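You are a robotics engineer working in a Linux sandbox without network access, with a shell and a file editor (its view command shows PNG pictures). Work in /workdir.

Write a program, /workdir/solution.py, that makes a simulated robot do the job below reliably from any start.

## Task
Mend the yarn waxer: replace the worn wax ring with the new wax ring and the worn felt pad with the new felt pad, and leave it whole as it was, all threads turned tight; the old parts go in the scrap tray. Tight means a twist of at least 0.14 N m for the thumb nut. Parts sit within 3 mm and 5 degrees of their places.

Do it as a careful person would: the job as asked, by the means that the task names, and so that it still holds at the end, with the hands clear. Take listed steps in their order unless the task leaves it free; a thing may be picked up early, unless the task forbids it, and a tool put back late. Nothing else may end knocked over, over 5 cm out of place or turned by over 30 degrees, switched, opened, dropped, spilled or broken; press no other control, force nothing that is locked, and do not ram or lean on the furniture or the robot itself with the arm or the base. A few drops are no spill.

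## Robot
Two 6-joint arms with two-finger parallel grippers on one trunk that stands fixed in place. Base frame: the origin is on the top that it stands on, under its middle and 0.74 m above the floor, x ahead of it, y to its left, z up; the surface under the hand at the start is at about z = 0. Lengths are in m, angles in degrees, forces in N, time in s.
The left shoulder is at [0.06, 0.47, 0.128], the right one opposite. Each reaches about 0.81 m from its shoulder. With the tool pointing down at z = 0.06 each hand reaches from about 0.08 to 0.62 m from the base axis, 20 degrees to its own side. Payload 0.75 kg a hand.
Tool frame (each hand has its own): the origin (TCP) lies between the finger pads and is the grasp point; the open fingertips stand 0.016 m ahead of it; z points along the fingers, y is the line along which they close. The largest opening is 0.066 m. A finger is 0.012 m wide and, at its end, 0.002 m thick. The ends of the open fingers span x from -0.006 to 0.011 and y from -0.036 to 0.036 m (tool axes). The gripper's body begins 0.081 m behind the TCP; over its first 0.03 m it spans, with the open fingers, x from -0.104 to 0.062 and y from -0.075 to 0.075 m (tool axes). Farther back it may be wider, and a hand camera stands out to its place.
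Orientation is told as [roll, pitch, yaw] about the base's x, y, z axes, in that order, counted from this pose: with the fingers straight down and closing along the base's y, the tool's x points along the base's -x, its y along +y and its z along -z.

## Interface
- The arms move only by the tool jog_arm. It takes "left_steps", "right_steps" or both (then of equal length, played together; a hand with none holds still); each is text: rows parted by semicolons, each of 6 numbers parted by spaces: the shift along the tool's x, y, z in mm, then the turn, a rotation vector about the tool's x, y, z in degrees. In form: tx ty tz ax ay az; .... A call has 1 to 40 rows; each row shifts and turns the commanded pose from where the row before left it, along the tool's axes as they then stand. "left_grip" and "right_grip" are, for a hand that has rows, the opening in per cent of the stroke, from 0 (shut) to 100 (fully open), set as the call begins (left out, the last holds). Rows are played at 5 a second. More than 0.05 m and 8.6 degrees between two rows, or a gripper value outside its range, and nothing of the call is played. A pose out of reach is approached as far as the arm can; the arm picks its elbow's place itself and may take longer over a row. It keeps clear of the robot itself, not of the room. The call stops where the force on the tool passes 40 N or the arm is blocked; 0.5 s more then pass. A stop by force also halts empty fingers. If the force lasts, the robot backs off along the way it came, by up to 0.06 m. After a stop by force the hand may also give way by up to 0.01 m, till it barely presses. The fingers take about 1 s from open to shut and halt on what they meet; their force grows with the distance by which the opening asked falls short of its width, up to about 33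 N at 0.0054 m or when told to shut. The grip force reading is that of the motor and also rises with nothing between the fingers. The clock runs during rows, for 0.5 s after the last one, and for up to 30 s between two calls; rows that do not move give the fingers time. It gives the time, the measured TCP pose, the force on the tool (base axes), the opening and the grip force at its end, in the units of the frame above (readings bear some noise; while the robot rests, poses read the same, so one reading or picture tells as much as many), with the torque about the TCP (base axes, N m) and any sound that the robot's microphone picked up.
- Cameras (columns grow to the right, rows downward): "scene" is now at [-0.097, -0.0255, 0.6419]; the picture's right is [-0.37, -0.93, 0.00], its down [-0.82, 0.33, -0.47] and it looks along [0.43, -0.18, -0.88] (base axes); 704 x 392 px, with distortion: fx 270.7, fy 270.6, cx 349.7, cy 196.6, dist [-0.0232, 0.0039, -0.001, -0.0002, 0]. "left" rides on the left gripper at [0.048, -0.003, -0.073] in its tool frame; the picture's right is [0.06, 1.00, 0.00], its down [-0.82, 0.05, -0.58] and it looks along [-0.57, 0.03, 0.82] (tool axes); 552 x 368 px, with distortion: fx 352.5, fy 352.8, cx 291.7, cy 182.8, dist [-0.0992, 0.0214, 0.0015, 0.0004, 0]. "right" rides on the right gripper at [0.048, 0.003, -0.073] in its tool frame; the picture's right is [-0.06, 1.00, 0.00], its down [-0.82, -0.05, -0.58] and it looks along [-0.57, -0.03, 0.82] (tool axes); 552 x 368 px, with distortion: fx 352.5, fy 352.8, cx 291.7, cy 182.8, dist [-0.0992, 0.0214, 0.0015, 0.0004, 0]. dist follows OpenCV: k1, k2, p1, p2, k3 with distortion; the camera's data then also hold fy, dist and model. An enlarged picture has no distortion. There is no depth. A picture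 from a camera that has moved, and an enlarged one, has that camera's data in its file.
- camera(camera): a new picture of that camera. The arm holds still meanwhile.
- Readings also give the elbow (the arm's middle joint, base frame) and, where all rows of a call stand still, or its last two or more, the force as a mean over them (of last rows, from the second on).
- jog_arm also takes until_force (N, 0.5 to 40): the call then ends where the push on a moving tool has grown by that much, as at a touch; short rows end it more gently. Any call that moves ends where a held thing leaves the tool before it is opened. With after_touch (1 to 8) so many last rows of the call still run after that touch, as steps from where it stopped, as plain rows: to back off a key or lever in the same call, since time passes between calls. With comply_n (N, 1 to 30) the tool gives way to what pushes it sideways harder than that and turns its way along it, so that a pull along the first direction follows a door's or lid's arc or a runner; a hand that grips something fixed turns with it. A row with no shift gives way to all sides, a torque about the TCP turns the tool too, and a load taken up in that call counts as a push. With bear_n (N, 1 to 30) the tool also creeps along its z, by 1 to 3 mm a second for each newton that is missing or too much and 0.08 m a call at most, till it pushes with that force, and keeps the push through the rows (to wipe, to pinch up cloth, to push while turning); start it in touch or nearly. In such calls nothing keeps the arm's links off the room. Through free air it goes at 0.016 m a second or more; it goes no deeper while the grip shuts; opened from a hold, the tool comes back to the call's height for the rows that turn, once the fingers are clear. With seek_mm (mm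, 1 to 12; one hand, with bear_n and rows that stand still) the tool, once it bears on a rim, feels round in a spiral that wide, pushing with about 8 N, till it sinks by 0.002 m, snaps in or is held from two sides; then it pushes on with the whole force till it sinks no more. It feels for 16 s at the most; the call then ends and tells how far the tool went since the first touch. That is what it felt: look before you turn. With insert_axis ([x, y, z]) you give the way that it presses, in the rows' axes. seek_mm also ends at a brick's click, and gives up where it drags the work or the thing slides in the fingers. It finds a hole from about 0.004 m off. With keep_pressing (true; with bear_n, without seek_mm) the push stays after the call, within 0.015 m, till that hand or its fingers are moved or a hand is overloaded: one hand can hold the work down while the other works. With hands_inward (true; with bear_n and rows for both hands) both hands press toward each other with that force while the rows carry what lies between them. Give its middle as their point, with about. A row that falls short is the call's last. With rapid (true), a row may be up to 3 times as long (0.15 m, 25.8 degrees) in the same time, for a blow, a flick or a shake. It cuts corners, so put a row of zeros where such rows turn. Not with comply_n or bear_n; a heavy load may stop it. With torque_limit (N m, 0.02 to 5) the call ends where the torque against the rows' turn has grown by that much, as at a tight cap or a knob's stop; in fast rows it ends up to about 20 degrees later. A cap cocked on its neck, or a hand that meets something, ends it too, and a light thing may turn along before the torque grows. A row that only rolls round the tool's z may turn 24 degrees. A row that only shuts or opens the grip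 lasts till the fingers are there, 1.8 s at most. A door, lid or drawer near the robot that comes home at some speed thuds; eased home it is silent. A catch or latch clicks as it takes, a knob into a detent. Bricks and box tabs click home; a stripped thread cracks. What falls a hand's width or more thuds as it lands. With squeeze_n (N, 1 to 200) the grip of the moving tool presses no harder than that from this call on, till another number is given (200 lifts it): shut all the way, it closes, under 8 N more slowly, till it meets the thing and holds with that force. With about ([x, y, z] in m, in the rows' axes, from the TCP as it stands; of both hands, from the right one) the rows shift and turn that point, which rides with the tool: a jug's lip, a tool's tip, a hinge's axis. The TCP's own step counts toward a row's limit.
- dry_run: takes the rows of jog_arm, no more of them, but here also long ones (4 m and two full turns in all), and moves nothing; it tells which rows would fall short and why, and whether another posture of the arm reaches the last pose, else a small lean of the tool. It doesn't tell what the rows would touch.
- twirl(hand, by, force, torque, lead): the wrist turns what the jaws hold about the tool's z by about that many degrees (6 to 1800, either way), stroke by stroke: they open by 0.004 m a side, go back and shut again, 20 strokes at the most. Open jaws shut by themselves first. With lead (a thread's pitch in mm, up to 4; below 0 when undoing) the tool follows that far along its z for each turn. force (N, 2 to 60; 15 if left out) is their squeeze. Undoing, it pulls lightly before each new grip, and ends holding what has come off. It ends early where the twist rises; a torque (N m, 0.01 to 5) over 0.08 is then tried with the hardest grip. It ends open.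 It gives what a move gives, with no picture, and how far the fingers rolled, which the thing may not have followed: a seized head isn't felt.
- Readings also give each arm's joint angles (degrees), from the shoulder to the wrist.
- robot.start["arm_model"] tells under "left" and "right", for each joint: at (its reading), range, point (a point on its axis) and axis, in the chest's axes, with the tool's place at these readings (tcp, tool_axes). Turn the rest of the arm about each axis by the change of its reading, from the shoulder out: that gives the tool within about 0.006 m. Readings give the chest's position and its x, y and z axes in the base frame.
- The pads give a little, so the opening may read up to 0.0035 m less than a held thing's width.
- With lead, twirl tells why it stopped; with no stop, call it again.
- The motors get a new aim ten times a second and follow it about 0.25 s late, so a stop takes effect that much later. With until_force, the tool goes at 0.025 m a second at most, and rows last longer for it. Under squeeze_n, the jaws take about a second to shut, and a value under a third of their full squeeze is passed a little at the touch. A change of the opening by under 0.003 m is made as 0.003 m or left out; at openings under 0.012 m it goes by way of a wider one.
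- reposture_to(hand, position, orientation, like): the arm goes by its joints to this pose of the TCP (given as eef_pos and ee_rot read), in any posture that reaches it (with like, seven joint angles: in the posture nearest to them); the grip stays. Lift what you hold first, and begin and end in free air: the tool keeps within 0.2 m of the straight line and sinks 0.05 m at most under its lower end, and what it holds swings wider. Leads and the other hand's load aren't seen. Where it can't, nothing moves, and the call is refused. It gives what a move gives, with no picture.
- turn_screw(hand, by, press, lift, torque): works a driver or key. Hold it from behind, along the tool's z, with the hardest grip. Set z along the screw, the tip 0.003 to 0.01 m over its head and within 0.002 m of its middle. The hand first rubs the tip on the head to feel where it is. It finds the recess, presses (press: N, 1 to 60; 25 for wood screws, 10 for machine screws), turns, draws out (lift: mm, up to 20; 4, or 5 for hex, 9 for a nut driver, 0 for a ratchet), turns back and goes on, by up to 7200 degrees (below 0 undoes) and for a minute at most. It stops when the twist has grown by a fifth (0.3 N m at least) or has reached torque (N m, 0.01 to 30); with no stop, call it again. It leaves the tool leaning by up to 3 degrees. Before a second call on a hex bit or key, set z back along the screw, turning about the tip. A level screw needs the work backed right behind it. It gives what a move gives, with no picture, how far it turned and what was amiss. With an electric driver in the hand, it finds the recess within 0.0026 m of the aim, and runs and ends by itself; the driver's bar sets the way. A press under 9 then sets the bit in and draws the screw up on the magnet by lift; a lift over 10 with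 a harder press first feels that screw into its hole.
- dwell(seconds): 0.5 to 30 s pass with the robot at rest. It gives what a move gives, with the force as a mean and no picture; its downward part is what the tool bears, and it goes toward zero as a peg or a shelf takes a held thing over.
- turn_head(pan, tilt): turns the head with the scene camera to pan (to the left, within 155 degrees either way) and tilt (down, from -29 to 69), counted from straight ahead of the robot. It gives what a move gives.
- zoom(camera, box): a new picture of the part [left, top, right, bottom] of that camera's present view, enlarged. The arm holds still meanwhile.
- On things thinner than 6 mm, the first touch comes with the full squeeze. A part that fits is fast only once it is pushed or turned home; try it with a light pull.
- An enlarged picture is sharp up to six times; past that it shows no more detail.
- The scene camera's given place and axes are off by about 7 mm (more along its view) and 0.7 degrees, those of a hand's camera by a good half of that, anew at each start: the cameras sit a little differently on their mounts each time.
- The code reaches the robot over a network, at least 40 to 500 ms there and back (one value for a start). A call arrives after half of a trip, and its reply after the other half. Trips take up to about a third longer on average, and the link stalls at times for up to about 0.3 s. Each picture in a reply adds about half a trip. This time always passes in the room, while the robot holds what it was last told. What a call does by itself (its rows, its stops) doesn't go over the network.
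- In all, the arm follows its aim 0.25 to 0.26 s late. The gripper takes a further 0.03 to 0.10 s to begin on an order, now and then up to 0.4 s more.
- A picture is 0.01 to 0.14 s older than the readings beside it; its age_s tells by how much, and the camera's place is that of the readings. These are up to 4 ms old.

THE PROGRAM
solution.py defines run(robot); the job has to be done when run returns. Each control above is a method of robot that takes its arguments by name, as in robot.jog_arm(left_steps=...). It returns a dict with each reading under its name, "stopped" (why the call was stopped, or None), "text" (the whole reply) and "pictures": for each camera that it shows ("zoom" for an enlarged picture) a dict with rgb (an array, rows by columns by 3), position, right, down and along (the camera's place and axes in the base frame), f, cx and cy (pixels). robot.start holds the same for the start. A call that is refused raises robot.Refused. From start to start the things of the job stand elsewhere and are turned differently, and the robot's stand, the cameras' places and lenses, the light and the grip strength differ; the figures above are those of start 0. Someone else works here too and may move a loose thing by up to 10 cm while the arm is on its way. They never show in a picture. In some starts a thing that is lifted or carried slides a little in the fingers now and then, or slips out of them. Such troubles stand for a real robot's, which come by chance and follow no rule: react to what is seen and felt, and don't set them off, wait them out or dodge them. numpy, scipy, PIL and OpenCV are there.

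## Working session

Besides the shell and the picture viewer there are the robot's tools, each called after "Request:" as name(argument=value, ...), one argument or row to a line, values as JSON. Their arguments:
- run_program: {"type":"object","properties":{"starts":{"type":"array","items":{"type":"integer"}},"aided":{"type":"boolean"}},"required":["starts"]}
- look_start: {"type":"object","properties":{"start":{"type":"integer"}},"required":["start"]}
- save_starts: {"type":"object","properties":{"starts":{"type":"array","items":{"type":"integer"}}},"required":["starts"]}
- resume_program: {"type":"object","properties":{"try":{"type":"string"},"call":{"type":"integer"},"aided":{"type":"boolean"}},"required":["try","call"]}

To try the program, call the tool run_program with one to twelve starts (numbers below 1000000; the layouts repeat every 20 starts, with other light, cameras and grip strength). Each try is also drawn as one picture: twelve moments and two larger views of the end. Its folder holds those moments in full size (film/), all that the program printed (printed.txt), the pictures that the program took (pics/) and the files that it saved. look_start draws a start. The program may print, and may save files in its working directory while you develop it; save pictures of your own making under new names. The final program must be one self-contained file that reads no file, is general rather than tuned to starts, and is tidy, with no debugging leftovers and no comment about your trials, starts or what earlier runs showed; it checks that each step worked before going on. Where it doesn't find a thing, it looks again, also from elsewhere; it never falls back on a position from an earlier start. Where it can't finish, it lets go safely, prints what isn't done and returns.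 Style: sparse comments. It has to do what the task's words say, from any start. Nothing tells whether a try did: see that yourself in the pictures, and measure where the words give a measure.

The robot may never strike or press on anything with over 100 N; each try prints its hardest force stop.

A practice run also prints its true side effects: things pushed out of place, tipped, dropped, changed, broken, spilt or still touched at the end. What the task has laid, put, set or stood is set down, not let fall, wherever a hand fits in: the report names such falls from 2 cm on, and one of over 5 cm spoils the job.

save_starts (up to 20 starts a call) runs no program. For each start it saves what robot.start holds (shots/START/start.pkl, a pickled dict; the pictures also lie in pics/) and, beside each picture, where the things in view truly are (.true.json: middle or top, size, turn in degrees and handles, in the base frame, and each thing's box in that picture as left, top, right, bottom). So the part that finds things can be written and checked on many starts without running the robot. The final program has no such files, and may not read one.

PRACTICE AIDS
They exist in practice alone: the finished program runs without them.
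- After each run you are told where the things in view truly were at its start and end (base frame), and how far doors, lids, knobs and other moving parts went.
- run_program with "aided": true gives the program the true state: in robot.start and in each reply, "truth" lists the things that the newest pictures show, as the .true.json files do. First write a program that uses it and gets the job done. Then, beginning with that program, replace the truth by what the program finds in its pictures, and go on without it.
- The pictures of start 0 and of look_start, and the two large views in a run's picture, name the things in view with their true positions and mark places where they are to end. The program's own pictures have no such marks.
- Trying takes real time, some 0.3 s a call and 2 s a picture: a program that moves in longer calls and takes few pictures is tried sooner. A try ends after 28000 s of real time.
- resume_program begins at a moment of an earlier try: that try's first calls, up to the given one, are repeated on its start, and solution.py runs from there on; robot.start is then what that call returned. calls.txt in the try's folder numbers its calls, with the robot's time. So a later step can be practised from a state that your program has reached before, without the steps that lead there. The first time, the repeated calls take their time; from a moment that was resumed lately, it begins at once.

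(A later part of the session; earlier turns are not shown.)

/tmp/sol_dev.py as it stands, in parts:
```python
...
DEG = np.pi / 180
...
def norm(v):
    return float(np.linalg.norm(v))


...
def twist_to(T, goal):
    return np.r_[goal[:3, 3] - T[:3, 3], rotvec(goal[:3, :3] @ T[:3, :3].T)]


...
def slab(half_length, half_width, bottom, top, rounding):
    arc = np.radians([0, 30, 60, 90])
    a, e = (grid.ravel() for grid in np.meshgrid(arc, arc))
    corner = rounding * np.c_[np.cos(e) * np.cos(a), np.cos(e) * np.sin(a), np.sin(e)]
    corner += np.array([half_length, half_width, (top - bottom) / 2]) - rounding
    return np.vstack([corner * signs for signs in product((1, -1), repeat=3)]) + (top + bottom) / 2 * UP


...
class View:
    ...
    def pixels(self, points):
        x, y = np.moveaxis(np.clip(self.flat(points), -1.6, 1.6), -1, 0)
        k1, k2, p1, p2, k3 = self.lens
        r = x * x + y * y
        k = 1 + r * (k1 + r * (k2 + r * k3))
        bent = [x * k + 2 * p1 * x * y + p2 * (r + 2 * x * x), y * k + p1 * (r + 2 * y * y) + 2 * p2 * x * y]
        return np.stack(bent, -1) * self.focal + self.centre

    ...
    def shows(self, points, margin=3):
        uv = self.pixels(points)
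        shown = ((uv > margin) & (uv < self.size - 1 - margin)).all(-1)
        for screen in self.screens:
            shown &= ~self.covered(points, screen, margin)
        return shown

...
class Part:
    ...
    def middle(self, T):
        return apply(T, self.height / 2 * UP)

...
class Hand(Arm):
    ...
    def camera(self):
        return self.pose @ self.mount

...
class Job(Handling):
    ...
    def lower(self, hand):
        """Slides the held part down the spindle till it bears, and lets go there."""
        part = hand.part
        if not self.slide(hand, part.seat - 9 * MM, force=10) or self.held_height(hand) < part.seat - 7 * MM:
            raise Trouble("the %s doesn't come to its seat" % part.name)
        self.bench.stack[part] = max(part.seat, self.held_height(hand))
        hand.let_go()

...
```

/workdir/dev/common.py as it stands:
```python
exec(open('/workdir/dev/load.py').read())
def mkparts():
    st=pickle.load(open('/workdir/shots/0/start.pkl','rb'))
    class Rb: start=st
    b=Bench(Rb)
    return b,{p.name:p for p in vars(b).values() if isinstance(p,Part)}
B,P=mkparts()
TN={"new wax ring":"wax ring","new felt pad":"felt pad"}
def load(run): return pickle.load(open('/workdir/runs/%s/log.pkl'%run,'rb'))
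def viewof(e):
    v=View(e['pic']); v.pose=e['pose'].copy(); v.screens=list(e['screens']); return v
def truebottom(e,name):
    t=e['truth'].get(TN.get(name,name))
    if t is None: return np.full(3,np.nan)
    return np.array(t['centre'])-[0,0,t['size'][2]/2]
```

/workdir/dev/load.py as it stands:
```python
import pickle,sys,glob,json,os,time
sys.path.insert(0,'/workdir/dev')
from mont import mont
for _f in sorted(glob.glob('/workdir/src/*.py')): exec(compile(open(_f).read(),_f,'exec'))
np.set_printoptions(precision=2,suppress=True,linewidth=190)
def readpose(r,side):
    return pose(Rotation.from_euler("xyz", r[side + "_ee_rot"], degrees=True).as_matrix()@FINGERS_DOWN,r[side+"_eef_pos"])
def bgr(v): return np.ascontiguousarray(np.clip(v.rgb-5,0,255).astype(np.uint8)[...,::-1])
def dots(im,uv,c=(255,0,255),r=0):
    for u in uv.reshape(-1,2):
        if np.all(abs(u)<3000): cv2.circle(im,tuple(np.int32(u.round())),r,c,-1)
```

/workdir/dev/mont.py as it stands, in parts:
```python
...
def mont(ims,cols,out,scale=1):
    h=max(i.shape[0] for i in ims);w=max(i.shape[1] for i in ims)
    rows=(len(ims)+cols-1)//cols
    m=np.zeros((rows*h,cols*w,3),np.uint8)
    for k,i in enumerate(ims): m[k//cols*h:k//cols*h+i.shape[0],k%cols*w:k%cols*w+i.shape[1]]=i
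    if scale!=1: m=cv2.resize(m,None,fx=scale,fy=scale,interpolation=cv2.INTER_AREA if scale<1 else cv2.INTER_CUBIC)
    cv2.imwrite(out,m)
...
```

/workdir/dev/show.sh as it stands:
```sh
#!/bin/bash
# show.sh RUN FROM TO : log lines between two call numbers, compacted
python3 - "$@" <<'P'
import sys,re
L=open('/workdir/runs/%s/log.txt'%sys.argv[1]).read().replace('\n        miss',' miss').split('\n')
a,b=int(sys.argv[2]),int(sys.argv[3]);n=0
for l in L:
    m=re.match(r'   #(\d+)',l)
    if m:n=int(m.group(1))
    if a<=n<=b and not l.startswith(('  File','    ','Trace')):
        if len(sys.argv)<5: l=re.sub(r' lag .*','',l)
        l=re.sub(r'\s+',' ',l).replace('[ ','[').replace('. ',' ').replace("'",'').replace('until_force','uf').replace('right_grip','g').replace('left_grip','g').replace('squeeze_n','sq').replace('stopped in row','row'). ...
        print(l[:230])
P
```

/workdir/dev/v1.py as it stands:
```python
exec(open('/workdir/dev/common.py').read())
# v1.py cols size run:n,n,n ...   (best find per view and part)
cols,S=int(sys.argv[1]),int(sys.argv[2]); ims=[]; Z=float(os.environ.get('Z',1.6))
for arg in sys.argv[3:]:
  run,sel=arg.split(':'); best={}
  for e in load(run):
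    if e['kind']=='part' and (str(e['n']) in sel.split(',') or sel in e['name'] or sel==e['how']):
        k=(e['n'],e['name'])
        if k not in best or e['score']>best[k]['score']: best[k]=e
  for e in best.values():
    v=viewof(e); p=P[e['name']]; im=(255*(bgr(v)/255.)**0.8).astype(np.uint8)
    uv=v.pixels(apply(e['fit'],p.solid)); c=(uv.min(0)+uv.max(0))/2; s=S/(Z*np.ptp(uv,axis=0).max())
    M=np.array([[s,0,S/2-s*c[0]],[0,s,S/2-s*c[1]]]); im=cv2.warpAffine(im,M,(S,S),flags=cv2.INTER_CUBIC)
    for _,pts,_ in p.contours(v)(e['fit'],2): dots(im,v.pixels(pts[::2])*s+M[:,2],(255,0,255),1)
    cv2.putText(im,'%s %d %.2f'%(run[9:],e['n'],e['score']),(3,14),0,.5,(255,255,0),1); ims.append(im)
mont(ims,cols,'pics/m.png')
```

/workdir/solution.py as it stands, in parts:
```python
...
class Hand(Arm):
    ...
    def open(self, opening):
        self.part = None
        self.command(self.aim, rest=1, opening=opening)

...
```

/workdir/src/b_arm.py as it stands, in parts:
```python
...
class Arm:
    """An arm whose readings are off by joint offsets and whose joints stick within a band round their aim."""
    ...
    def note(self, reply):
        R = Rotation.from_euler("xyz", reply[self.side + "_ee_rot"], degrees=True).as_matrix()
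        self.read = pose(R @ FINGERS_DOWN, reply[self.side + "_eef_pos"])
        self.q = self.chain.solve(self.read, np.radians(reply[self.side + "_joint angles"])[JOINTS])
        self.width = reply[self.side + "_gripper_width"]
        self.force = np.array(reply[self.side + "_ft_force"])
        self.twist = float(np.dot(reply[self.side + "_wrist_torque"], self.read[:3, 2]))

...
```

```bash
cd /workdir && dev/show.sh 035_start13 285 293 1 | grep "^ #" | sed -E 's/ tz .* miss/ miss/' | cut -c1-200; echo; dev/show.sh 035_start13 411 421 1 | grep "^ #" | sed -E 's/ tz .* miss/ miss/'| cut -c1-200; echo;  dev/show.sh 035_start12 447 455 1 | grep "^ #" | sed -E 's/ tz .* miss/ miss/'| cut -c1-200; ls runs/035_start13; head -c 1500 runs/035_start13/calls.txt
```

```text
 #285 r [-0.7 -3.7 -116.8 0.3 0.1 0.5] p [191.2 -156.9 154 ] F [0.2 1.3 -3.7] miss [0.8 0 0.6] lag [-0.18, -0.76, -0.52, 0.19, -0.05] s [1 -1 -1 -0.5 1 ]
 #286 r [-187.8 -98.8 14.6 0.1 2.9 17.9] p [353.5 -16.6 149 ] F [-6.4 -8.8 -3.5] miss [4.7 -2.3 -3.3] lag [0.07, 0.16, -0.58, 0.02, 0.12] s [-1 1 -1 -1 1.]
 #287 r [1.6 6.6 -0.2 -1.8 -1 -0.2] {uf: 20} p [349 -14.5 134.5] F [7.9 12 1.6] miss [-0.3 0.1 -7.1] lag [0.13, -1.89, 0.35, 0.32, -0.48] s [-0.7 -1 1 1 -1 ]
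 #288 camera {camera: right}
 #289 r [-3.6 -0.5 6.6 0.3 1.1 0 ] {uf: 12} p [350.3 -12.4 141.9] F [-5.1 -9.6 -2.3] miss [1.2 0.9 6.2] lag [0.18, 0.08, -0.52, 0.05, 0.08] s [-0 1 -1 -0.3 1 ]
 #290 r [1.9 0.9 15 0.1 1 -0.1] {uf: 12} p [348.2 -13.1 127.3] F [-5.1 -9.7 -3.3] miss [-0.9 0.3 -3.5] lag [0.12, -0.58, 0.74, 0.03, -0.81] s [0.1 1 1 -0.6 -1 ]
 #291 r [0.2 -1.4 -11.2 0 -1.9 -0 ] {uf: 12} p [349.5 -12.1 122 ] F [3.9 6.3 0.9] miss [0.4 1.3 -4.8] lag [-0.0, 0.0, -0.0, -0.0, 0.0] s [0 0 0 0 0.]
 #292 r [1.6 -0.6 5 -0.1 -0.8 -0 ] {uf: 12} p [348.7 -14 110.5] F [8.7 11.5 1.2] miss [-0.5 -0.5 -2.9] lag [-0.1, 0.03, -1.31, 0.17, 1.23] s [-0.6 -1 1 0.5 -1 ]
 #293 r [-1.1 -0.1 16.9 -0.2 1.6 -0 ] {uf: 12} p [349.2 -14.2 110.1] F [-3.2 -6.1 0.8] miss [0 -0.7 5.3] lag [-0.04, 2.08, -1.84, 0.13, 1.47] s [-0.6 1 0.8 0.8 -0.9]

 #411 r [-1.2 -3.1 -114.7 0.2 -0 0.4] p [204.8 -112.1 151.7] F [0.7 0.9 -4.8] miss [1.3 -0.6 -1.2] lag [0.08, -0.78, -1.11, 0.1, 0.94] s [-0.1 -1 -1 0.1 1 ]
 #412 r [-155.5 -77.9 11.7 0.8 3.2 2.2] p [351 -15.9 154.5] F [-4.9 -8.2 -3.9] miss [2.3 -2.3 1.9] lag [0.26, 0.53, -0.87, -0.18, 0.56] s [-1 1 -1 -1 1.]
 #413 r [0.5 6.8 3.5 1.4 -1.5 -0.5] {uf: 20} p [346.3 -12.8 135.8] F [7.6 12.1 0.8] miss [-2 0.8 -7.7] lag [0.43, -1.7, 0.3, -0.33, -0.33] s [1 -1 1 -1 -1.]
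 #414 camera {camera: right}
 #415 r [-1.2 -4.5 -1.2 -1.3 -1.9 0.4] {uf: 12} p [348.3 -13.3 137.5] F [7 12.8 1.1] miss [-0.1 0.9 0.3] lag [0.02, -1.35, -0.28, 0.05, -0.0] s [-1 -1 1 1 -1.]
 #416 r [0.8 -0.5 5.3 0.3 -0.1 -0.4] {uf: 12} p [348.9 -13.3 132.5] F [6.6 11.9 0.4] miss [0.5 0.9 0.3] lag [0.07, -1.55, 0.13, -0.14, -0.09] s [-0.7 -1 1 -0 -1 ]
 #417 r [1.1 0.4 4.4 0.1 0.1 -0.2] {uf: 12} p [347.9 -14.8 127.8] F [7.5 11.6 0 ] miss [-0.4 -0.6 -0.4] lag [0.13, -1.17, -0.59, -0.26, 0.41] s [-0.4 -1 1 -0.5 -1 ]
 #418 r [-0.5 0.9 22.5 0.1 1.4 -0.1] {uf: 12} p [349.3 -13.5 124 ] F [-0.1 -0.1 1.3] miss [0.9 0.7 7 ] lag [0.19, 0.4, 0.14, -0.27, -0.01] s [-0.1 1 1 -0.7 -1 ]
 #419 r [1.4 1.3 17.7 0 0.6 0.1] {uf: 12} p [349.4 -14 106.5] F [0.1 0 1.9] miss [1.1 0.3 0.3] lag [0.28, 0.11, 0.72, -0.27, -0.35] s [0.4 1 1 -0.8 -1 ]
 #420 r [0.8 1.2 7 0 -0.4 -0.1] {uf: 10} p [349.5 -14.7 95.9] F [2 2.1 1.2] miss [1.2 -0.3 -0.5] lag [0.38, -0.39, 0.94, -0.17, -0.46] s [0.9 0.4 1 -0.6 -1 ]
 #421 r [0.6 1.6 10.6 -0.1 0 -0.3] {uf: 10} p [349.6 -13.9 90.1] F [3.8 4.8 9.2] miss [1.4 0.5 3.9] lag [0.39, -0.07, 1.29, 0.06, -0.58] s [1 0.6 1 0 -1 ]

 #447 r [0.6 -13.2 -118.8 0.5 0.2 1.8] p [363.6 -71.8 155.1] F [0.5 0.3 -3.6] miss [0.7 -1.3 1.1] lag [0.11, -0.99, -0.72, -0.42, 0.31] s [1 -1 -1 -0.5 1 ]
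 #448 r [-2.3 124.9 -1 -0.5 -0.3 -7 ] p [253.6 -16 150.7] F [3.2 9.6 1.8] miss [1.1 -0.2 -3.4] lag [0.2, -0.45, -0.24, -0.38, 0.19] s [1 1 -1 -0.3 1 ]
 #449 r [1.9 2.8 14.1 -0.4 0.1 -0.2] {uf: 20} p [251.6 -16.9 136.9] F [3 8.4 1.4] miss [-0.9 -1.3 -3.9] lag [0.06, -0.42, -0.21, -0.04, 0.23] s [0.5 1 1 1 -1 ]
 #450 camera {camera: right}
 #451 r [-5.1 -3.1 -2.1 -0.1 -0.7 0.3] {uf: 12} p [254 -16.4 139.8] F [-2.1 -3.3 -2.6] miss [1.5 -1 4.9] lag [-0.08, 0.16, -1.07, 0.08, 0.16] s [-0.5 1 -1 1 -1 ]
 #452 r [3.2 3.8 14.1 -0.1 1.3 -0.4] {uf: 12} p [253.6 -15 136 ] F [0.5 2.2 2.9] miss [1.1 0.4 6.2] lag [0.19, 0.7, 0.08, -0.14, 0.06] s [1 1 1 0.9 -1 ]
 #453 r [0.9 1.3 10.1 0.3 0.7 -0.1] {uf: 12} p [253.2 -15.6 126.5] F [1 2.5 2.3] miss [0.7 -0.2 0.8] lag [0.32, 0.8, 0.06, -0.39, 0.12] s [1 1 1 -0.1 -1 ]
 #454 r [0.1 1.2 7.8 0.2 0.1 -0.2] {uf: 10} p [252.8 -15.6 123.3] F [-2.1 -6.3 8.2] miss [0.3 -0.2 4.6] lag [0.24, 1.05, 0.54, -0.16, -0.5] s [1 1 1 -0.3 -1 ]
 #455 r [0.1 1.4 12.5 -0.3 0.1 -0.3] {uf: 10} p [254 -15.6 120 ] F [-2.2 -6.6 -2.2] miss [1.5 -0.2 9.2] lag [-0.0, 0.0, -0.0, 0.0, 0.0] s [0 0 0 0 0.]
calls.txt
film
film.png
log.pkl
log.txt
pics
printed.txt
solution.py
1 3.1 s jog_arm
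2 3.3 s camera
3 6.2 s jog_arm
4 6.3 s camera
5 7.7 s turn_head
6 7.8 s camera
7 8.0 s zoom
8 8.6 s zoom
9 13.0 s jog_arm
10 13.2 s camera
11 16.8 s jog_arm
12 20.1 s jog_arm
13 20.2 s camera
14 23.7 s jog_arm
15 23.8 s zoom
16 24.3 s zoom
17 26.1 s zoom
18 27.3 s zoom
19 31.2 s jog_arm
20 31.4 s camera
21 34.1 s jog_arm
22 36.5 s jog_arm
23 37.4 s jog_arm
24 38.2 s jog_arm
25 39.7 s jog_arm
26 41.1 s jog_arm
27 42.0 s jog_arm
28 43.6 s jog_arm
29 48.5 s jog_arm
30 49.7 s jog_arm
31 52.0 s jog_arm
32 52.8 s jog_arm
33 54.4 s jog_arm
34 56.7 s jog_arm
35 57.9 s jog_arm
36 60.2 s jog_arm
37 61.0 s jog_arm
38 62.0 s jog_arm
39 63.4 s jog_arm
40 65.8 s jog_arm
41 67.0 s jog_arm
42 69.4 s jog_arm
43 70.9 s jog_arm
44 73.1 s jog_arm
45 74.3 s jog_arm
46 76.7 s jog_arm
47 77.5 s jog_arm
48 78.4 s jog_arm
49 79.2 s jog_arm
50 80.9 s jog_arm
51 83.1 s jog_arm
52 84.4 s jog_arm
53 86.6 s jog_arm
54 87.4 s jog_arm
55 88.3 s jog_arm
56 89.1 s jog_arm
57 90.6 s jog_arm
58 92.8 s jog_arm
59 94.1 s jog_arm
60 96.4 s jog_arm
61 97.2 s jog_arm
62 98.1 s jog_arm
63 99.1 s jog_arm
64 100.5 s jog_arm
65 103.0 s jog_arm
66 104.3 s jog_arm
67 106.5 s jog_arm
68 107.4 s jog_arm
69 108.2 s jog_arm
70 109.0 s jog_arm
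71 110.5 s jog_arm
72 112.8 s jog_arm
73 114.0 s jog_arm
74 116.2 s jog_arm
75 117.1 s jog_arm
76 117.9 s jog_arm
77 118.8 s jog_arm
78 120.4 s jog_arm
79 122.9 s jog_arm
80 124.1 s jog_arm
81 126.4 s jog_arm
82 127.2 s jog_arm
83 128.1 s jog_arm
84 128.9 s jog_arm
85 130
```

```bash
cd /workdir && cat src/a_geom.py src/b_arm.py > solution.py && cat >> solution.py <<'P'
np.set_printoptions(precision=2, suppress=True, linewidth=200)
def run(robot):
    import pickle
    st = dict(robot.start); st["arm_model"] = MODEL; st["chest position"] = CHEST
    class R: start = st; jog_arm = staticmethod(robot.jog_arm)
    a = Arm(R, "right", np.zeros(12))
    def show(tag, r):
        a.note(r)
        print(tag, "t %.1f" % r["clock"], "p", (a.read[:3, 3] * 1e3).round(1), "q", np.degrees(a.q)[[1,2,4]], "F", a.force)
    show("start", robot.start)
    for i in range(2): show("dwell", robot.dwell(seconds=2))
    show("287", robot.jog_arm(right_steps="1.6 6.6 -0.2 -1.8 -1 -0.2", until_force=20))
    for i in range(2): show("dwell", robot.dwell(seconds=2))
    for dz in (-10, -10, 5, 5, 5, 5, 5, -5, -5, -5, -5, -5):
        show("z%+d" % dz, robot.jog_arm(right_steps="0 0 %f 0 0 0" % dz))
P
python3 - <<'P'
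import pickle
st=pickle.load(open('/workdir/shots/13/start.pkl','rb'))
import numpy as np, json
def j(x): 
    if isinstance(x,dict): return {k:j(v) for k,v in x.items()}
    return np.array(x).tolist()
open('/workdir/solution.py','a').write("MODEL=%r\nCHEST=%r\n"%(j(st['arm_model']),j(st['chest position'])))
P
```

```text
(no output)
```

Request:
resume_program(
  try="runs/035_start13",
  call=286,
)

```text
start 13: the program ran to its end; ended at 460 s after 17 calls; force stops 0; side effects: waxer wax is still touched; picture: runs/037_start13/film.png
truly, at the start (base frame, m): yarn waxer middle [0.349, -0.011, 0.054], turned -97.0 degrees; porcelain disc middle [0.349, -0.011, 0.039], turned -97.0 degrees; wax ring middle [0.229, 0.171, 0.017], turned 132.0 degrees; porcelain disc middle [0.349, -0.011, 0.064], turned -97.0 degrees; felt pad middle [0.245, 0.281, 0.017], turned -46.0 degrees; brass weight middle [0.349, -0.011, 0.086], turned -97.0 degrees; thumb nut middle [0.349, -0.011, 0.105], turned -97.0 degrees; worn wax ring middle [0.349, -0.011, 0.052], turned -97.0 degrees; worn felt pad middle [0.349, -0.011, 0.073], turned -97.0 degrees; scrap tray top [0.315, -0.289, 0.004], turned -96.0 degrees; waxer parts board middle [0.345, 0.255, 0.006], turned -90.0 degrees; leaflet middle [0.557, -0.103, 0.133], turned -81.0 degrees; scrap tray middle [0.315, -0.289, 0.011], turned -96.0 degrees
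truly, at the end (base frame, m): yarn waxer middle [0.347, -0.014, 0.054], turned -97.0 degrees; porcelain disc middle [0.347, -0.014, 0.04], turned -98.0 degrees; wax ring middle [0.345, -0.015, 0.159], turned 74.0 degrees; porcelain disc middle [0.331, -0.172, 0.005], turned -82.0 degrees; felt pad middle [0.245, 0.281, 0.017], turned -46.0 degrees; brass weight middle [0.2, -0.111, 0.008], turned -83.0 degrees; thumb nut middle [0.262, -0.138, 0.01], turned 7.0 degrees; worn wax ring middle [0.273, -0.271, 0.012], turned -136.0 degrees; worn felt pad middle [0.323, -0.273, 0.009], turned -126.0 degrees; scrap tray top [0.31, -0.288, 0.004], turned -95.0 degrees; leaflet middle [0.557, -0.103, 0.133], turned -81.0 degrees; waxer parts board middle [0.345, 0.255, 0.006], turned -90.0 degrees; scrap tray middle [0.31, -0.288, 0.011], turned -95.0 degrees
start t 438.0 p [353.4 -16.6 148.8] q [42.81 39.41 99.09] F [-5.3 -8.9 -2.5]
dwell t 440.6 p [353.8 -16.1 148.7] q [43.06 38.97 99.27] F [-5.8 -7.8 -3.3]
dwell t 443.3 p [354.2 -16.1 148.8] q [43.15 38.79 99.37] F [-4.7 -7.  -2.1]
287 t 444.2 p [349.1 -14.7 134.3] q [42.9  42.03 97.11] F [ 7.3 11.9  1.6]
dwell t 446.8 p [348.9 -14.7 135.1] q [42.76 42.13 97.05] F [ 6.  11.6  2.4]
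dwell t 449.4 p [348.8 -14.7 136. ] q [42.65 42.17 97.03] F [6.4 9.8 0.4]
z-10 t 450.3 p [348.5 -14.8 146.2] q [42.71 40.09 98.85] F [-0.8 -1.6 -2.3]
z-10 t 451.1 p [348.7 -14.1 166.5] q [ 42.78  36.01 101.75] F [-5.6 -8.2 -3.9]
z+5 t 452.1 p [349.2 -13.6 163. ] q [ 42.79  36.68 101.08] F [2.9 2.7 1.8]
z+5 t 452.9 p [349.6 -13.  157.6] q [ 42.84  37.64 100.17] F [2.5 3.3 1.5]
z+5 t 453.7 p [349.1 -13.7 148.7] q [42.65 39.71 98.79] F [4.3 5.  1.6]
z+5 t 454.6 p [349.5 -13.  142.9] q [42.68 40.77 97.7 ] F [5.1 5.9 2. ]
z+5 t 455.4 p [349.8 -12.8 136.2] q [42.67 42.07 96.5 ] F [4.9 8.4 1.8]
z-5 t 456.4 p [349.  -13.8 137.3] q [42.63 41.94 96.97] F [-1.  -2.3 -1.9]
z-5 t 457.2 p [348.7 -13.8 143.2] q [42.67 40.73 98.04] F [-1.4 -2.7 -2.8]
z-5 t 458.1 p [348.3 -14.1 149.4] q [42.66 39.56 99.13] F [-1.9 -2.7 -3. ]
z-5 t 458.9 p [348.3 -14.6 155.3] q [ 42.7   38.34 100.2 ] F [-2.9 -3.6 -3.4]
z-5 t 459.7 p [347.8 -13.7 166.8] q [ 42.75  36.02 101.78] F [-5.1 -7.4 -3.4]
```

```bash
cd /workdir && for s in 0 2 3 13; do n=$(grep "^start_nut" runs/035_start$s/log.txt | head -1 | grep -o "[0-9]*"); m=$(grep "^screw_down" runs/035_start$s/log.txt | head -1 | grep -o "[0-9]*"); echo == $s; dev/show.sh 035_start$s $((m-4)) $m | grep "^ #" | cut -c1-170;  k=$(grep "^fasten" runs/035_start$s/log.txt | tail -1 | grep -o "[0-9]*"); dev/show.sh 035_start$s $((k-8)) $((k-2)) | grep "^ #" | cut -c1-150; done; grep -c "^seek" runs/035_start*/log.txt
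```

```text
== 0
 #459 r [-0 -4.5 7.1 -0.2 0.5 0.4] {uf: 12} p [241.5 -58.7 130.8] F [-0.1 -1.8 1 ] tz 0.02 w 28.7/16.1 miss [1 0.6 -1.1]
 #460 r [1 1.2 1.2 -0.1 -0.4 -0.2] {uf: 12} p [240.4 -59.7 127.4] F [1.6 4.1 1.1] tz 0.00 w 28.7/15.7 miss [-0 -0.3 0.5]
 #461 r [-0.6 0.7 5.8 0.1 -0 -0.3] {uf: 12} p [241.2 -59.1 123.7] F [0.8 2.4 2.4] tz -0.02 w 28.7/15.9 miss [0.8 0.3 0.9]
 #462 r [0.3 1.3 9.2 -0 0.4 -0.1] {uf: 10} p [239.8 -59.9 116.5] F [0.5 0.6 2 ] tz -0.02 w 28.7/15.3 miss [-0.6 -0.5 0.7]
 #463 r [-1 0.1 8.6 0 0.1 0.1] {uf: 10} p [240.1 -59.2 114.5] F [-0.8 0.1 -6.7] tz 0.04 w 28.7/14.9 STOP touch miss [-0.3 0.3 6.7]
 #563 r [0 0 0 0 0 0.] {sq: 200, g: 0.0} p [240.3 -62 111.6] F [-0.4 -2.3 0.8] tz -0.04 w 28.4/33.3 
 #564 r [0.1 0.3 1.4 -0 0 -0 ] {uf: 8} p [240.3 -62.1 111.6] F [-1.2 -1.3 2.7] tz -0.01 w 28.4/33.1 miss [0 -0.1 1 ]
 #565 r [0 0 0.5 0 0 138 ] {torque_limit: 0.12} p [237.8 -61.5 111.5] F [-1.7 -0.7 3.3] tz -0.20 w 28.4/33.5 STOP the torque grew by the amount asked 
 #566 r [0 0 0 0 0 4.] p [237.8 -61.5 111.5] F [-0.3 -1.2 -1.5] tz 0.22 w 28.4/33.4 
 #567 r [0 0 0 0 0 4.] p [237.7 -61.4 111.5] F [2.4 3.1 1.3] tz 0.21 w 28.4/33.1 
 #568 r [0 0 0 0 0 4.] p [237.6 -61.3 111.5] F [1.8 1.9 2.4] tz 0.27 w 28.4/32.7 
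 #569 r [0 0 0 0 0 0.] {g: 63.24} p [237.7 -61.3 111.5] F [0 -1.2 -0.5] tz 0.02 w 41.5/0.1 
== 2
 #392 r [0.6 -1.1 3.6 0.3 0.2 0 ] {uf: 12} p [309.6 -88 138.4] F [0.2 0.7 1.3] tz 0.01 w 28.4/15.7 miss [-0.3 -0.9 -0.7]
 #393 r [-0.9 0.3 4.1 -0 0.1 0 ] {uf: 12} p [310 -87.2 137.4] F [1 -0.7 2.5] tz -0.02 w 28.4/16.3 miss [0.1 -0.1 3.3]
 #394 r [-0.1 0.1 7.3 -0 0.3 -0 ] {uf: 12} p [310.2 -87 130.8] F [0.8 0.2 2.2] tz -0.02 w 28.4/15.7 miss [0.3 0.1 0.7]
 #395 r [0.2 0.2 7.7 -0.1 -0.3 0.1] {uf: 10} p [309.7 -87.5 126.3] F [-2.3 -2.1 -1.2] tz -0.01 w 28.4/16.2 STOP touch miss [-0.1 -0.4 3.3]
 #396 r [0 0 0 0 0 0.] {bear_n: 5, seek_mm: 3} p [308.4 -89.6 121.2] F [-0.4 3.5 2.2] tz 0.00 w 28.4/15.7 
 #497 r [0.6 0.6 2 -0.1 0.1 0 ] {uf: 8} p [307.1 -91.6 114.9] F [0.3 -0.5 1.2] tz -0.03 w 28.8/28.7 miss [-0 0 1.]
 #498 r [0 0 0.5 0 0 138 ] {torque_limit: 0.12} p [307.2 -91.7 114.6] F [-1.2 0.4 0.1] tz -0.22 w 28.8/28.1 STOP the torque grew by the amount asked 
 #499 r [0 0 0 0 0 4.] p [307.2 -91.7 114.6] F [0.8 0.7 0.8] tz 0.23 w 28.8/27.7 
 #500 r [0 0 0 0 0 4.] p [307.2 -91.7 114.6] F [0.8 0.7 1.4] tz 0.26 w 28.8/27.6 
 #501 r [0 0 0 0 0 4.] p [307.2 -91.7 114.6] F [2.1 1.7 0.7] tz 0.26 w 28.8/27.9 
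 #502 r [0 0 0 0 0 4.] p [307.2 -91.7 114.5] F [1.1 1 0.9] tz 0.37 w 28.8/28.0 
 #503 r [0 0 0 0 0 0.] {g: 63.24} p [307.2 -91.7 114.5] F [0.1 -0.1 0.3] tz -0.01 w 41.8/0.1 
== 3
 #393 r [0.1 2.5 4.8 0.5 -0 -0.4] {uf: 12} p [221.8 -118.6 140.4] F [0.2 0.7 2 ] tz 0.02 w 28.5/15.8 miss [-0.5 1.5 1.3]
 #394 r [1.1 -1 6.2 0.2 0.2 0 ] {uf: 12} p [221.4 -120.1 134.5] F [0.2 0.3 2.4] tz -0.03 w 28.5/15.5 miss [-0.9 -0 0.4]
 #395 r [-0.4 -1.1 4.3 -0.1 -0.2 0.1] {uf: 12} p [221.6 -119.7 130.6] F [-0.3 0.3 3.6] tz -0.03 w 28.5/15.6 miss [-0.7 0.3 0.5]
 #396 r [-0 -0.5 7.7 -0.1 -0.1 0 ] {uf: 10} p [221.1 -120.5 127.5] F [-2.4 -3.6 -1.8] tz 0.03 w 28.5/15.5 STOP touch miss [-1.3 -0.4 4.6]
 #397 r [0 0 0 0 0 0.] {bear_n: 5, seek_mm: 3} p [220.5 -119.8 121.7] F [1.6 2.3 4.5] tz -0.01 w 28.5/14.5 STOP it sank and bears again, or is held from two sides 
 #497 r [-0.3 0.8 -1.3 -0 -0.1 -0.1] p [221.3 -121.6 115.3] F [1.9 3.7 -0.2] tz -0.03 w 41.8/0.1 miss [0.1 0.3 -1.5]
 #498 r [0 0 0 0 0 0.] {sq: 200, g: 0.0} p [220.8 -121.9 115.2] F [1.6 1.5 -0.1] tz -0.03 w 28.0/33.1 
 #499 r [-0.2 -0.2 2.4 -0.1 0.1 -0 ] {uf: 8} p [220.8 -121.9 115.1] F [1.1 2.9 1.1] tz -0.03 w 28.0/33.0 miss [-0 -0 0.9]
 #500 r [0 0 0.5 0 0 138 ] {torque_limit: 0.12} p [218.9 -121.5 114.9] F [-0.4 -0.6 2.6] tz -0.23 w 28.0/32.7 STOP the torque grew by the amount asked
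 #501 r [0 0 0 0 0 4.] p [218.8 -121.5 114.9] F [0.5 1.2 1.6] tz 0.19 w 28.0/32.7 
 #502 r [0 0 0 0 0 4.] p [218.8 -121.4 114.9] F [1.5 1.3 0.9] tz 0.25 w 28.0/32.6 
 #503 r [0 0 0 0 0 0.] {g: 63.24} p [218.9 -121.5 114.9] F [1.6 0.9 -0.2] tz 0.00 w 42.0/0.0 
== 13
 #457 r [-2.3 -0.4 13.8 -0 1.3 -0 ] {uf: 12} p [349.9 -13.6 137.6] F [3.2 4.3 1.9] tz -0.02 w 29.0/15.0 miss [1 0.4 2.4]
 #458 r [2.6 1.5 11.6 -0 1.2 -0.1] {uf: 12} p [348.9 -15.4 131.5] F [0.8 0.6 1.9] tz 0.02 w 29.0/15.1 miss [0.1 -1.3 1.3]
 #459 r [-1.2 1.2 5 0.1 -0.1 -0 ] {uf: 12} p [349.5 -14.7 125.7] F [-1.7 -4 0.5] tz 0.02 w 29.0/15.8 miss [0.7 -0.6 -0.6]
 #460 r [-0 0.6 -4.5 0.1 -1.5 -0 ] {uf: 10} p [349.6 -13.6 123.1] F [1.4 1.2 2.1] tz 0.02 w 29.0/15.5 STOP touch miss [0.7 0.5 4.6]
 #461 r [0 0 0 0 0 0.] {bear_n: 5, seek_mm: 3} p [349.7 -14.4 117.6] F [2 3 3.5] tz -0.01 w 28.4/13.9 STOP it sank and bears again, or is held from two sides 
 #561 r [-0.8 0.2 0.9 -0.1 0.1 0 ] p [347.4 -16.4 113.6] F [-4 -7.5 -1 ] tz -0.03 w 42.3/0.1 miss [-0.2 -0.5 1.2]
 #562 r [0 0 0 0 0 0.] {sq: 200, g: 0.0} p [349.4 -16.6 113.7] F [-4.5 -7.3 0 ] tz 0.02 w 28.4/33.4 
 #563 r [0.4 0.6 2.5 -0.2 0.1 -0 ] {uf: 8} p [349.4 -16.5 113.7] F [-3.8 -8.3 -5.3] tz 0.01 w 28.4/32.8 STOP touch miss [-0 0.1 1 ]
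 #564 r [0 0 0.5 0 0 138 ] {torque_limit: 0.12} p [348.2 -16.8 113.6] F [-2.6 -4.3 -1.3] tz -0.22 w 28.4/33.4 STOP the torque grew by the amount asked
 #565 r [0 0 0 0 0 4.] p [348.2 -16.9 113.6] F [2 2.3 1.9] tz 0.20 w 28.4/32.9 
 #566 r [0 0 0 0 0 4.] p [348.1 -16.8 113.5] F [2.7 4.8 3.5] tz 0.26 w 28.4/33.3 
 #567 r [0 0 0 0 0 0.] {g: 63.24} p [348.1 -16.5 113.4] F [2.6 3.4 1 ] tz -0.03 w 41.2/0.1 
runs/035_start0/log.txt:0
runs/035_start12/log.txt:1
runs/035_start13/log.txt:2
runs/035_start2/log.txt:1
runs/035_start3/log.txt:1
runs/035_start6/log.txt:0
```

```bash
cd /workdir && cat > solution.py <<'P'
import numpy as np
def run(robot):
    def j(a):
        r = robot.jog_arm(right_steps="0 0 0 0 0 %f;0 0 0 0 0 0;0 0 0 0 0 0;0 0 0 0 0 0" % a)
        snd = [l for l in r["text"].split("\n") if "sound" in l.lower() or "heard" in l.lower() or "crack" in l.lower()]
        return "%.1f:%.2f%s" % (r["right_joint angles"][6], r["right_wrist_torque"][2], snd or "")
    def nut():
        return [(t["name"][:5], t["turn"] if "turn" in t else t) for t in robot.camera(camera="right")["truth"] if t["name"] in ("thumb nut", "yarn waxer")]
    print(nut())
    print("hold", *[j(0) for _ in range(3)])
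    print("back", *[j(-3) for _ in range(22)]); print(nut())
    print("fwd", *[j(3) for _ in range(22)]); print(nut())
    print("more", *[j(3) for _ in range(14)]); print(nut())
P
```

```text
(no output)
```

Request:
resume_program(
  try="runs/035_start3",
  call=502,
  aided=true,
)

```text
start 3: the program ran to its end; ended at 910 s after 65 calls; force stops 0; side effects: waxer nut is still touched; picture: runs/038_start3/film.png
truly, at the start (base frame, m): yarn waxer middle [0.219, -0.12, 0.054], turned -106.0 degrees; porcelain disc middle [0.219, -0.12, 0.039], turned -106.0 degrees; wax ring middle [0.17, 0.129, 0.02], turned 136.0 degrees; porcelain disc middle [0.219, -0.12, 0.064], turned -106.0 degrees; felt pad middle [0.262, 0.141, 0.017], turned 138.0 degrees; brass weight middle [0.219, -0.12, 0.086], turned -106.0 degrees; thumb nut middle [0.219, -0.12, 0.105], turned -106.0 degrees; scrap tray top [0.218, -0.345, 0.004], turned -83.0 degrees; scrap tray middle [0.218, -0.345, 0.011], turned -83.0 degrees; leaflet middle [0.431, -0.123, 0.133], turned -90.0 degrees; waxer parts board middle [0.198, 0.15, 0.006], turned -89.0 degrees
truly, at the end (base frame, m): yarn waxer middle [0.219, -0.121, 0.054], turned -105.0 degrees; porcelain disc middle [0.219, -0.12, 0.039], turned -106.0 degrees; porcelain disc middle [0.219, -0.121, 0.064], turned -90.0 degrees; felt pad middle [0.219, -0.121, 0.073], turned -138.0 degrees; brass weight middle [0.219, -0.121, 0.086], turned -93.0 degrees; thumb nut middle [0.219, -0.121, 0.105], turned -177.0 degrees; worn wax ring middle [0.179, -0.361, 0.012], turned -121.0 degrees; worn felt pad middle [0.234, -0.351, 0.009], turned -142.0 degrees; scrap tray top [0.212, -0.35, 0.004],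 turned -82.0 degrees; leaflet middle [0.431, -0.123, 0.133], turned -90.0 degrees; scrap tray middle [0.212, -0.35, 0.011], turned -82.0 degrees; waxer parts board middle [0.198, 0.15, 0.006], turned -89.0 degrees
[('yarn ', {'name': 'yarn waxer', 'centre': [0.219, -0.121, 0.054], 'size': [0.22, 0.1, 0.108], 'yaw': -105.0, 'tilt': 0, 'foot_top_z': [0.0, 0.108]}), ('thumb', {'name': 'thumb nut', 'centre': [0.219, -0.121, 0.105], 'size': [0.03, 0.03, 0.019], 'yaw': -169.0, 'tilt': 0, 'foot_top_z': [0.096, 0.115]})]
hold 38.5:0.20 38.7:0.15 38.8:0.13
back 38.3:-0.17 35.2:-0.21 32.2:-0.18 29.2:-0.16 26.0:-0.14 22.6:-0.07 19.1:-0.02 16.4:-0.06 13.3:-0.06 10.2:-0.04 7.3:-0.02 4.4:-0.05 1.3:0.00 -1.7:-0.02 -4.9:-0.01 -7.8:-0.04 -10.7:0.00 -13.7:-0.08 -16.9:0.00 -19.3:-0.06 -22.8:0.02 -25.9:-0.03
[('yarn ', {'name': 'yarn waxer', 'centre': [0.219, -0.121, 0.054], 'size': [0.22, 0.1, 0.108], 'yaw': -105.0, 'tilt': 0, 'foot_top_z': [0.0, 0.108]}), ('thumb', {'name': 'thumb nut', 'centre': [0.219, -0.121, 0.105], 'size': [0.03, 0.03, 0.019], 'yaw': -105.0, 'tilt': 0, 'foot_top_z': [0.096, 0.115]})]
fwd -23.7:0.05 -20.9:0.04 -17.3:0.03 -14.8:0.07 -11.5:0.02 -8.3:0.00 -5.4:0.02 -2.5:-0.01 0.6:0.04 3.7:0.02 6.6:0.09 9.6:0.02 12.6:0.02 15.5:0.02 18.3:0.07 21.5:0.08 24.1:0.08 27.0:0.12 30.0:0.16 32.5:0.19 35.6:0.18 38.3:0.21
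[('yarn ', {'name': 'yarn waxer', 'centre': [0.219, -0.121, 0.054], 'size': [0.22, 0.1, 0.108], 'yaw': -105.0, 'tilt': 0, 'foot_top_z': [0.0, 0.108]}), ('thumb', {'name': 'thumb nut', 'centre': [0.219, -0.121, 0.105], 'size': [0.03, 0.03, 0.019], 'yaw': -169.0, 'tilt': 0, 'foot_top_z': [0.096, 0.115]})]
more 40.7:0.29 44.0:0.23 47.0:0.29 48.8:0.49 51.5:0.51 54.9:0.43 58.0:0.39 62.1:0.26 65.8:0.13 68.3:0.24 70.7:0.31 73.2:0.38 76.7:0.28 80.0:0.27
[('yarn ', {'name': 'yarn waxer', 'centre': [0.219, -0.121, 0.054], 'size': [0.22, 0.1, 0.108], 'yaw': -105.0, 'tilt': 0, 'foot_top_z': [0.0, 0.108]}), ('thumb', {'name': 'thumb nut', 'centre': [0.219, -0.121, 0.105], 'size': [0.03, 0.03, 0.019], 'yaw': -177.0, 'tilt': 0, 'foot_top_z': [0.096, 0.115]})]
```

```bash
cd /workdir && python3 - <<'P'
exec(open('/workdir/dev/common.py').read())
for run in ['035_start0','035_start2','035_start3','035_start12','035_start13','035_start6']:
    es=[e for e in load(run) if e['kind']=='part' and e['how']=='measure_hold']
    for a,b in zip(es[::2],es[1::2]):
        e=a if a['score']>b['score']+.12 else b
        p=P[e['name']]; tw=twist_to(b['T'],e['fit']); mv=p.middle(e['fit'])-p.middle(b['T'])
        if (norm(mv)>.002 or norm(tw[3:])>5*DEG or e['score']<.5) and e['score']>.25: print(run,e['n'],e['name'],'%.2f/%.2f'%(a['score'],b['score']),(mv*1e3).round(1),'rot %.0f'%np.degrees(norm(tw[3:])))
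P
grep -h "SOUND" runs/035_start*/log.txt | cut -c1-20,150-300 | head
```

```text
035_start0 99 thumb nut 0.54/0.53 [ 1.3 -2.3  1.7] rot 1
035_start0 174 worn felt pad 0.52/0.45 [ 1.2  2.1 -1.7] rot 1
035_start0 178 worn felt pad 0.45/0.33 [ 0.7  0.8 -3.1] rot 28
035_start0 181 worn felt pad 0.61/0.40 [ 0.3 -2.3 -6.5] rot 16
035_start0 236 worn wax ring 0.84/0.70 [ 0.  -0.2 -2.4] rot 4
035_start0 343 new felt pad 0.80/0.49 [ 2.  -3.2 -6.3] rot 16
035_start0 377 new felt pad 0.85/0.72 [0.2 0.7 0.8] rot 10
035_start0 405 brass weight 0.76/0.75 [-0.7  1.   1.7] rot 2
035_start0 432 thumb nut 0.59/0.47 [ 0.7  2.  -1.3] rot 28
035_start2 139 worn felt pad 0.40/0.34 [ 0.1  0.7 -2. ] rot 0
035_start2 143 worn felt pad 0.42/0.29 [ 1.5  1.2 -5.7] rot 29
035_start2 146 worn felt pad 0.46/0.46 [0.1 0.  0.1] rot 0
035_start2 228 new wax ring 0.83/0.82 [-0.1  0.2 -2.1] rot 2
035_start2 387 thumb nut 0.48/0.48 [-0.3 -0.6 -1.1] rot 1
035_start3 86 thumb nut 0.71/0.60 [ 1.2 -2.1  0.8] rot 1
035_start3 140 worn felt pad 0.30/0.25 [ 0.3  0.9 -0.1] rot 1
035_start3 143 worn felt pad 0.38/0.32 [-0.1  0.8 -0.6] rot 2
035_start3 308 new felt pad 0.82/0.66 [-0.1 -1.7 -2.6] rot 10
035_start12 181 worn felt pad 0.68/0.59 [ 0.4  0.6 -2.3] rot 1
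035_start12 185 worn felt pad 0.41/0.33 [-0.  -0.2  0.1] rot 1
035_start12 188 worn felt pad 0.67/0.27 [ 3.   3.6 -7.9] rot 12
035_start12 450 thumb nut 0.49/0.48 [ 0.   0.1 -0.1] rot 0
035_start12 463 thumb nut 0.63/0.26 [ 2.4  5.7 -2.5] rot 21
035_start13 172 worn felt pad 0.61/0.57 [ 0.7  0.9 -1.9] rot 1
035_start13 176 worn felt pad 0.39/0.40 [ 0.6 -1.  -0.2] rot 1
035_start13 179 worn felt pad 0.42/0.36 [-0.5  0.8 -0.3] rot 1
035_start13 263 new wax ring 0.48/0.50 [-1.   0.9  0.6] rot 6
035_start13 352 new felt pad 0.85/0.66 [ 0.1 -0.1 -1.7] rot 9
035_start13 429 brass weight 0.70/0.40 [0.6 1.4 4.6] rot 1
```

```bash
cd /workdir && Z=1.7 python3 dev/v1.py 4 300 035_start0:178,181,432,343,377 035_start2:143,387 035_start3:140 035_start13:263,429 035_start12:188,450
```

```text
(no output)
```

View /workdir/pics/m.png

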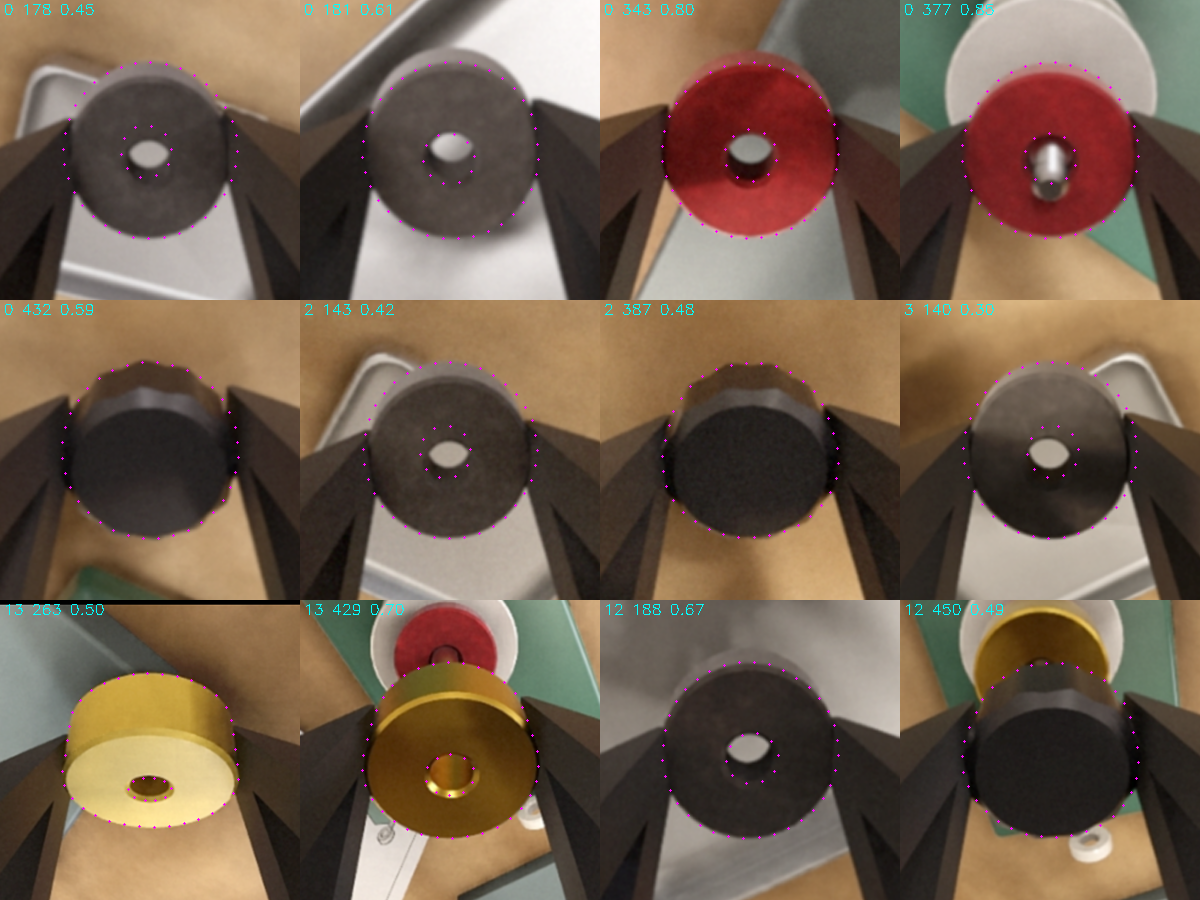

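```bash
cd /workdir && cat > dev/crop.py <<'P'
exec(open('/workdir/dev/common.py').read())
run,name,a,b=sys.argv[1],sys.argv[2],int(sys.argv[3]),int(sys.argv[4]); ims=[];S=240;seen=set()
for e in load(run):
    if a<=e['n']<=b and e['n'] not in seen and name in e['truth']:
        seen.add(e['n']); v=viewof(e); t=e['truth'][name]; c=np.array(t['centre'])
        v.screens=[]
        if not v.shows(c,5): continue
        uv=v.pixels(c+slab(.02,.02,-.02,.02,.019)); cc=uv.mean(0); w=np.ptp(uv,axis=0).max()
        if w<45: continue
        s=S/(1.5*w); im=(255*(bgr(v)/255.)**0.55).astype(np.uint8)
        im=cv2.warpAffine(im,np.array([[s,0,S/2-s*cc[0]],[0,s,S/2-s*cc[1]]]),(S,S),flags=cv2.INTER_CUBIC)
        cv2.putText(im,'%d t%s'%(e['n'],t['tilt']),(3,14),0,.5,(255,255,0),1); ims.append(im)
mont(ims[:15],5,'pics/m.png'); print(len(ims))
P
python3 dev/crop.py 035_start12 "thumb nut" 479 630
```

```text
35
```

View /workdir/pics/m.png

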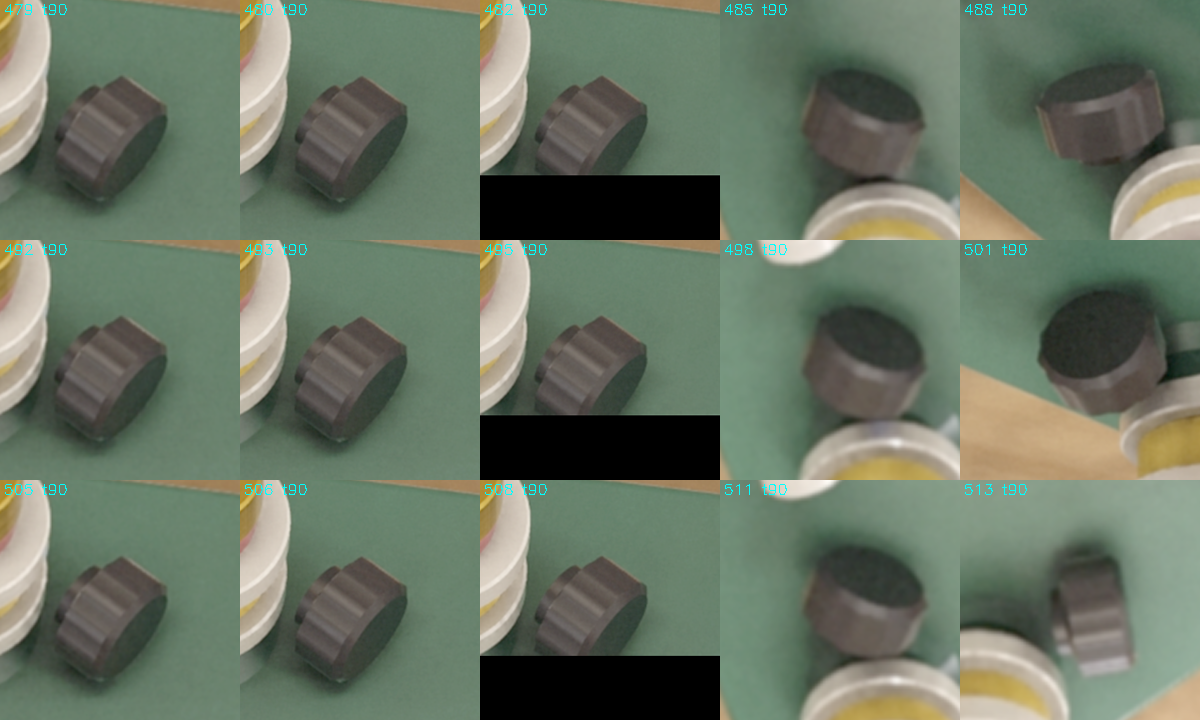

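```bash
cd /workdir && grep -n "tilt_of\|\.soft\|\.hole\|\.gap\|pinch" src/*.py | cut -c1-170
```

```text
src/a_geom.py:89:def tilt_of(T):
src/g_parts.py:5:        self.name, self.tint, self.soft = name, np.float32(tint), soft
src/g_parts.py:6:        self.radius, self.height, self.seat, self.hole = np.array([diameter / 2, height, seat, hole / 2]) * MM
src/g_parts.py:8:        self.gap = min(4 * MM, 0.28 * self.height) if hole else 2 * MM
src/g_parts.py:26:            if self.hole and reach < 9:
src/g_parts.py:27:                found.append((ANY_COLOUR, *view.along(self.ring_on_face(view, T, self.hole), 20)))
src/g_parts.py:41:        if self.hole:
src/g_parts.py:42:            stretches += [view.along(self.ring_on_face(view, T, radius), 16) for radius in (self.radius, self.hole)]
src/h_hand.py:17:        self.part, self.hold, self.pinched = None, None, False
src/h_hand.py:56:            self.pinch()
src/h_hand.py:58:    def pinch(self):
src/h_hand.py:60:        if self.part.soft and not self.pinched:
src/h_hand.py:62:            self.pinched = True
src/h_hand.py:149:        opening, squeeze = (2 * part.radius - 3 * MM, 200) if part.soft else (0, squeeze)
src/h_hand.py:150:        self.pinched = False
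src/i_bench.py:102:        return (abs(place[:2]) < TRAY_HALF - 0.6 * part.radius).all() and tilt_of(self.loose[part]) < 12 * DEG
src/i_bench.py:148:        return leaning if leaning[0] > flat[0] + 0.08 and tilt_of(leaning[1]) > 7 * DEG else flat
src/j_handling.py:73:        depth = part.height / 2 - part.gap + 3 * MM * abs(np.sin(pitch))
src/j_handling.py:87:        pitches = np.radians([0] if tilt_of(T) < 7 * DEG else [0, -30, 30, -60, 60, -90, 90])
src/j_handling.py:89:        choices = [(cost + 12 * abs(grasp[2, 1]) + tilt_of(grasp), grasp) for cost, grasp in choices]
src/j_handling.py:125:            score, near = part.find(view, [T], 8 * MM, 4 * MM, 3 * MM, (1 if tilt_of(T) < 7 * DEG else 4) * DEG)
src/k_job.py:85:            if hand in hands and not (squarely and (hand.pinched or tilt_of(hand.hold) > 12 * DEG)):
src/k_job.py:122:        if self.slide(hand, 0.089) and not part.soft:
src/k_job.py:125:        if part.soft:
src/k_job.py:147:        grasp = T @ pose(FINGERS_DOWN, (TIPS + nut.gap) * UP)
src/k_job.py:240:        hand.pinch()
```

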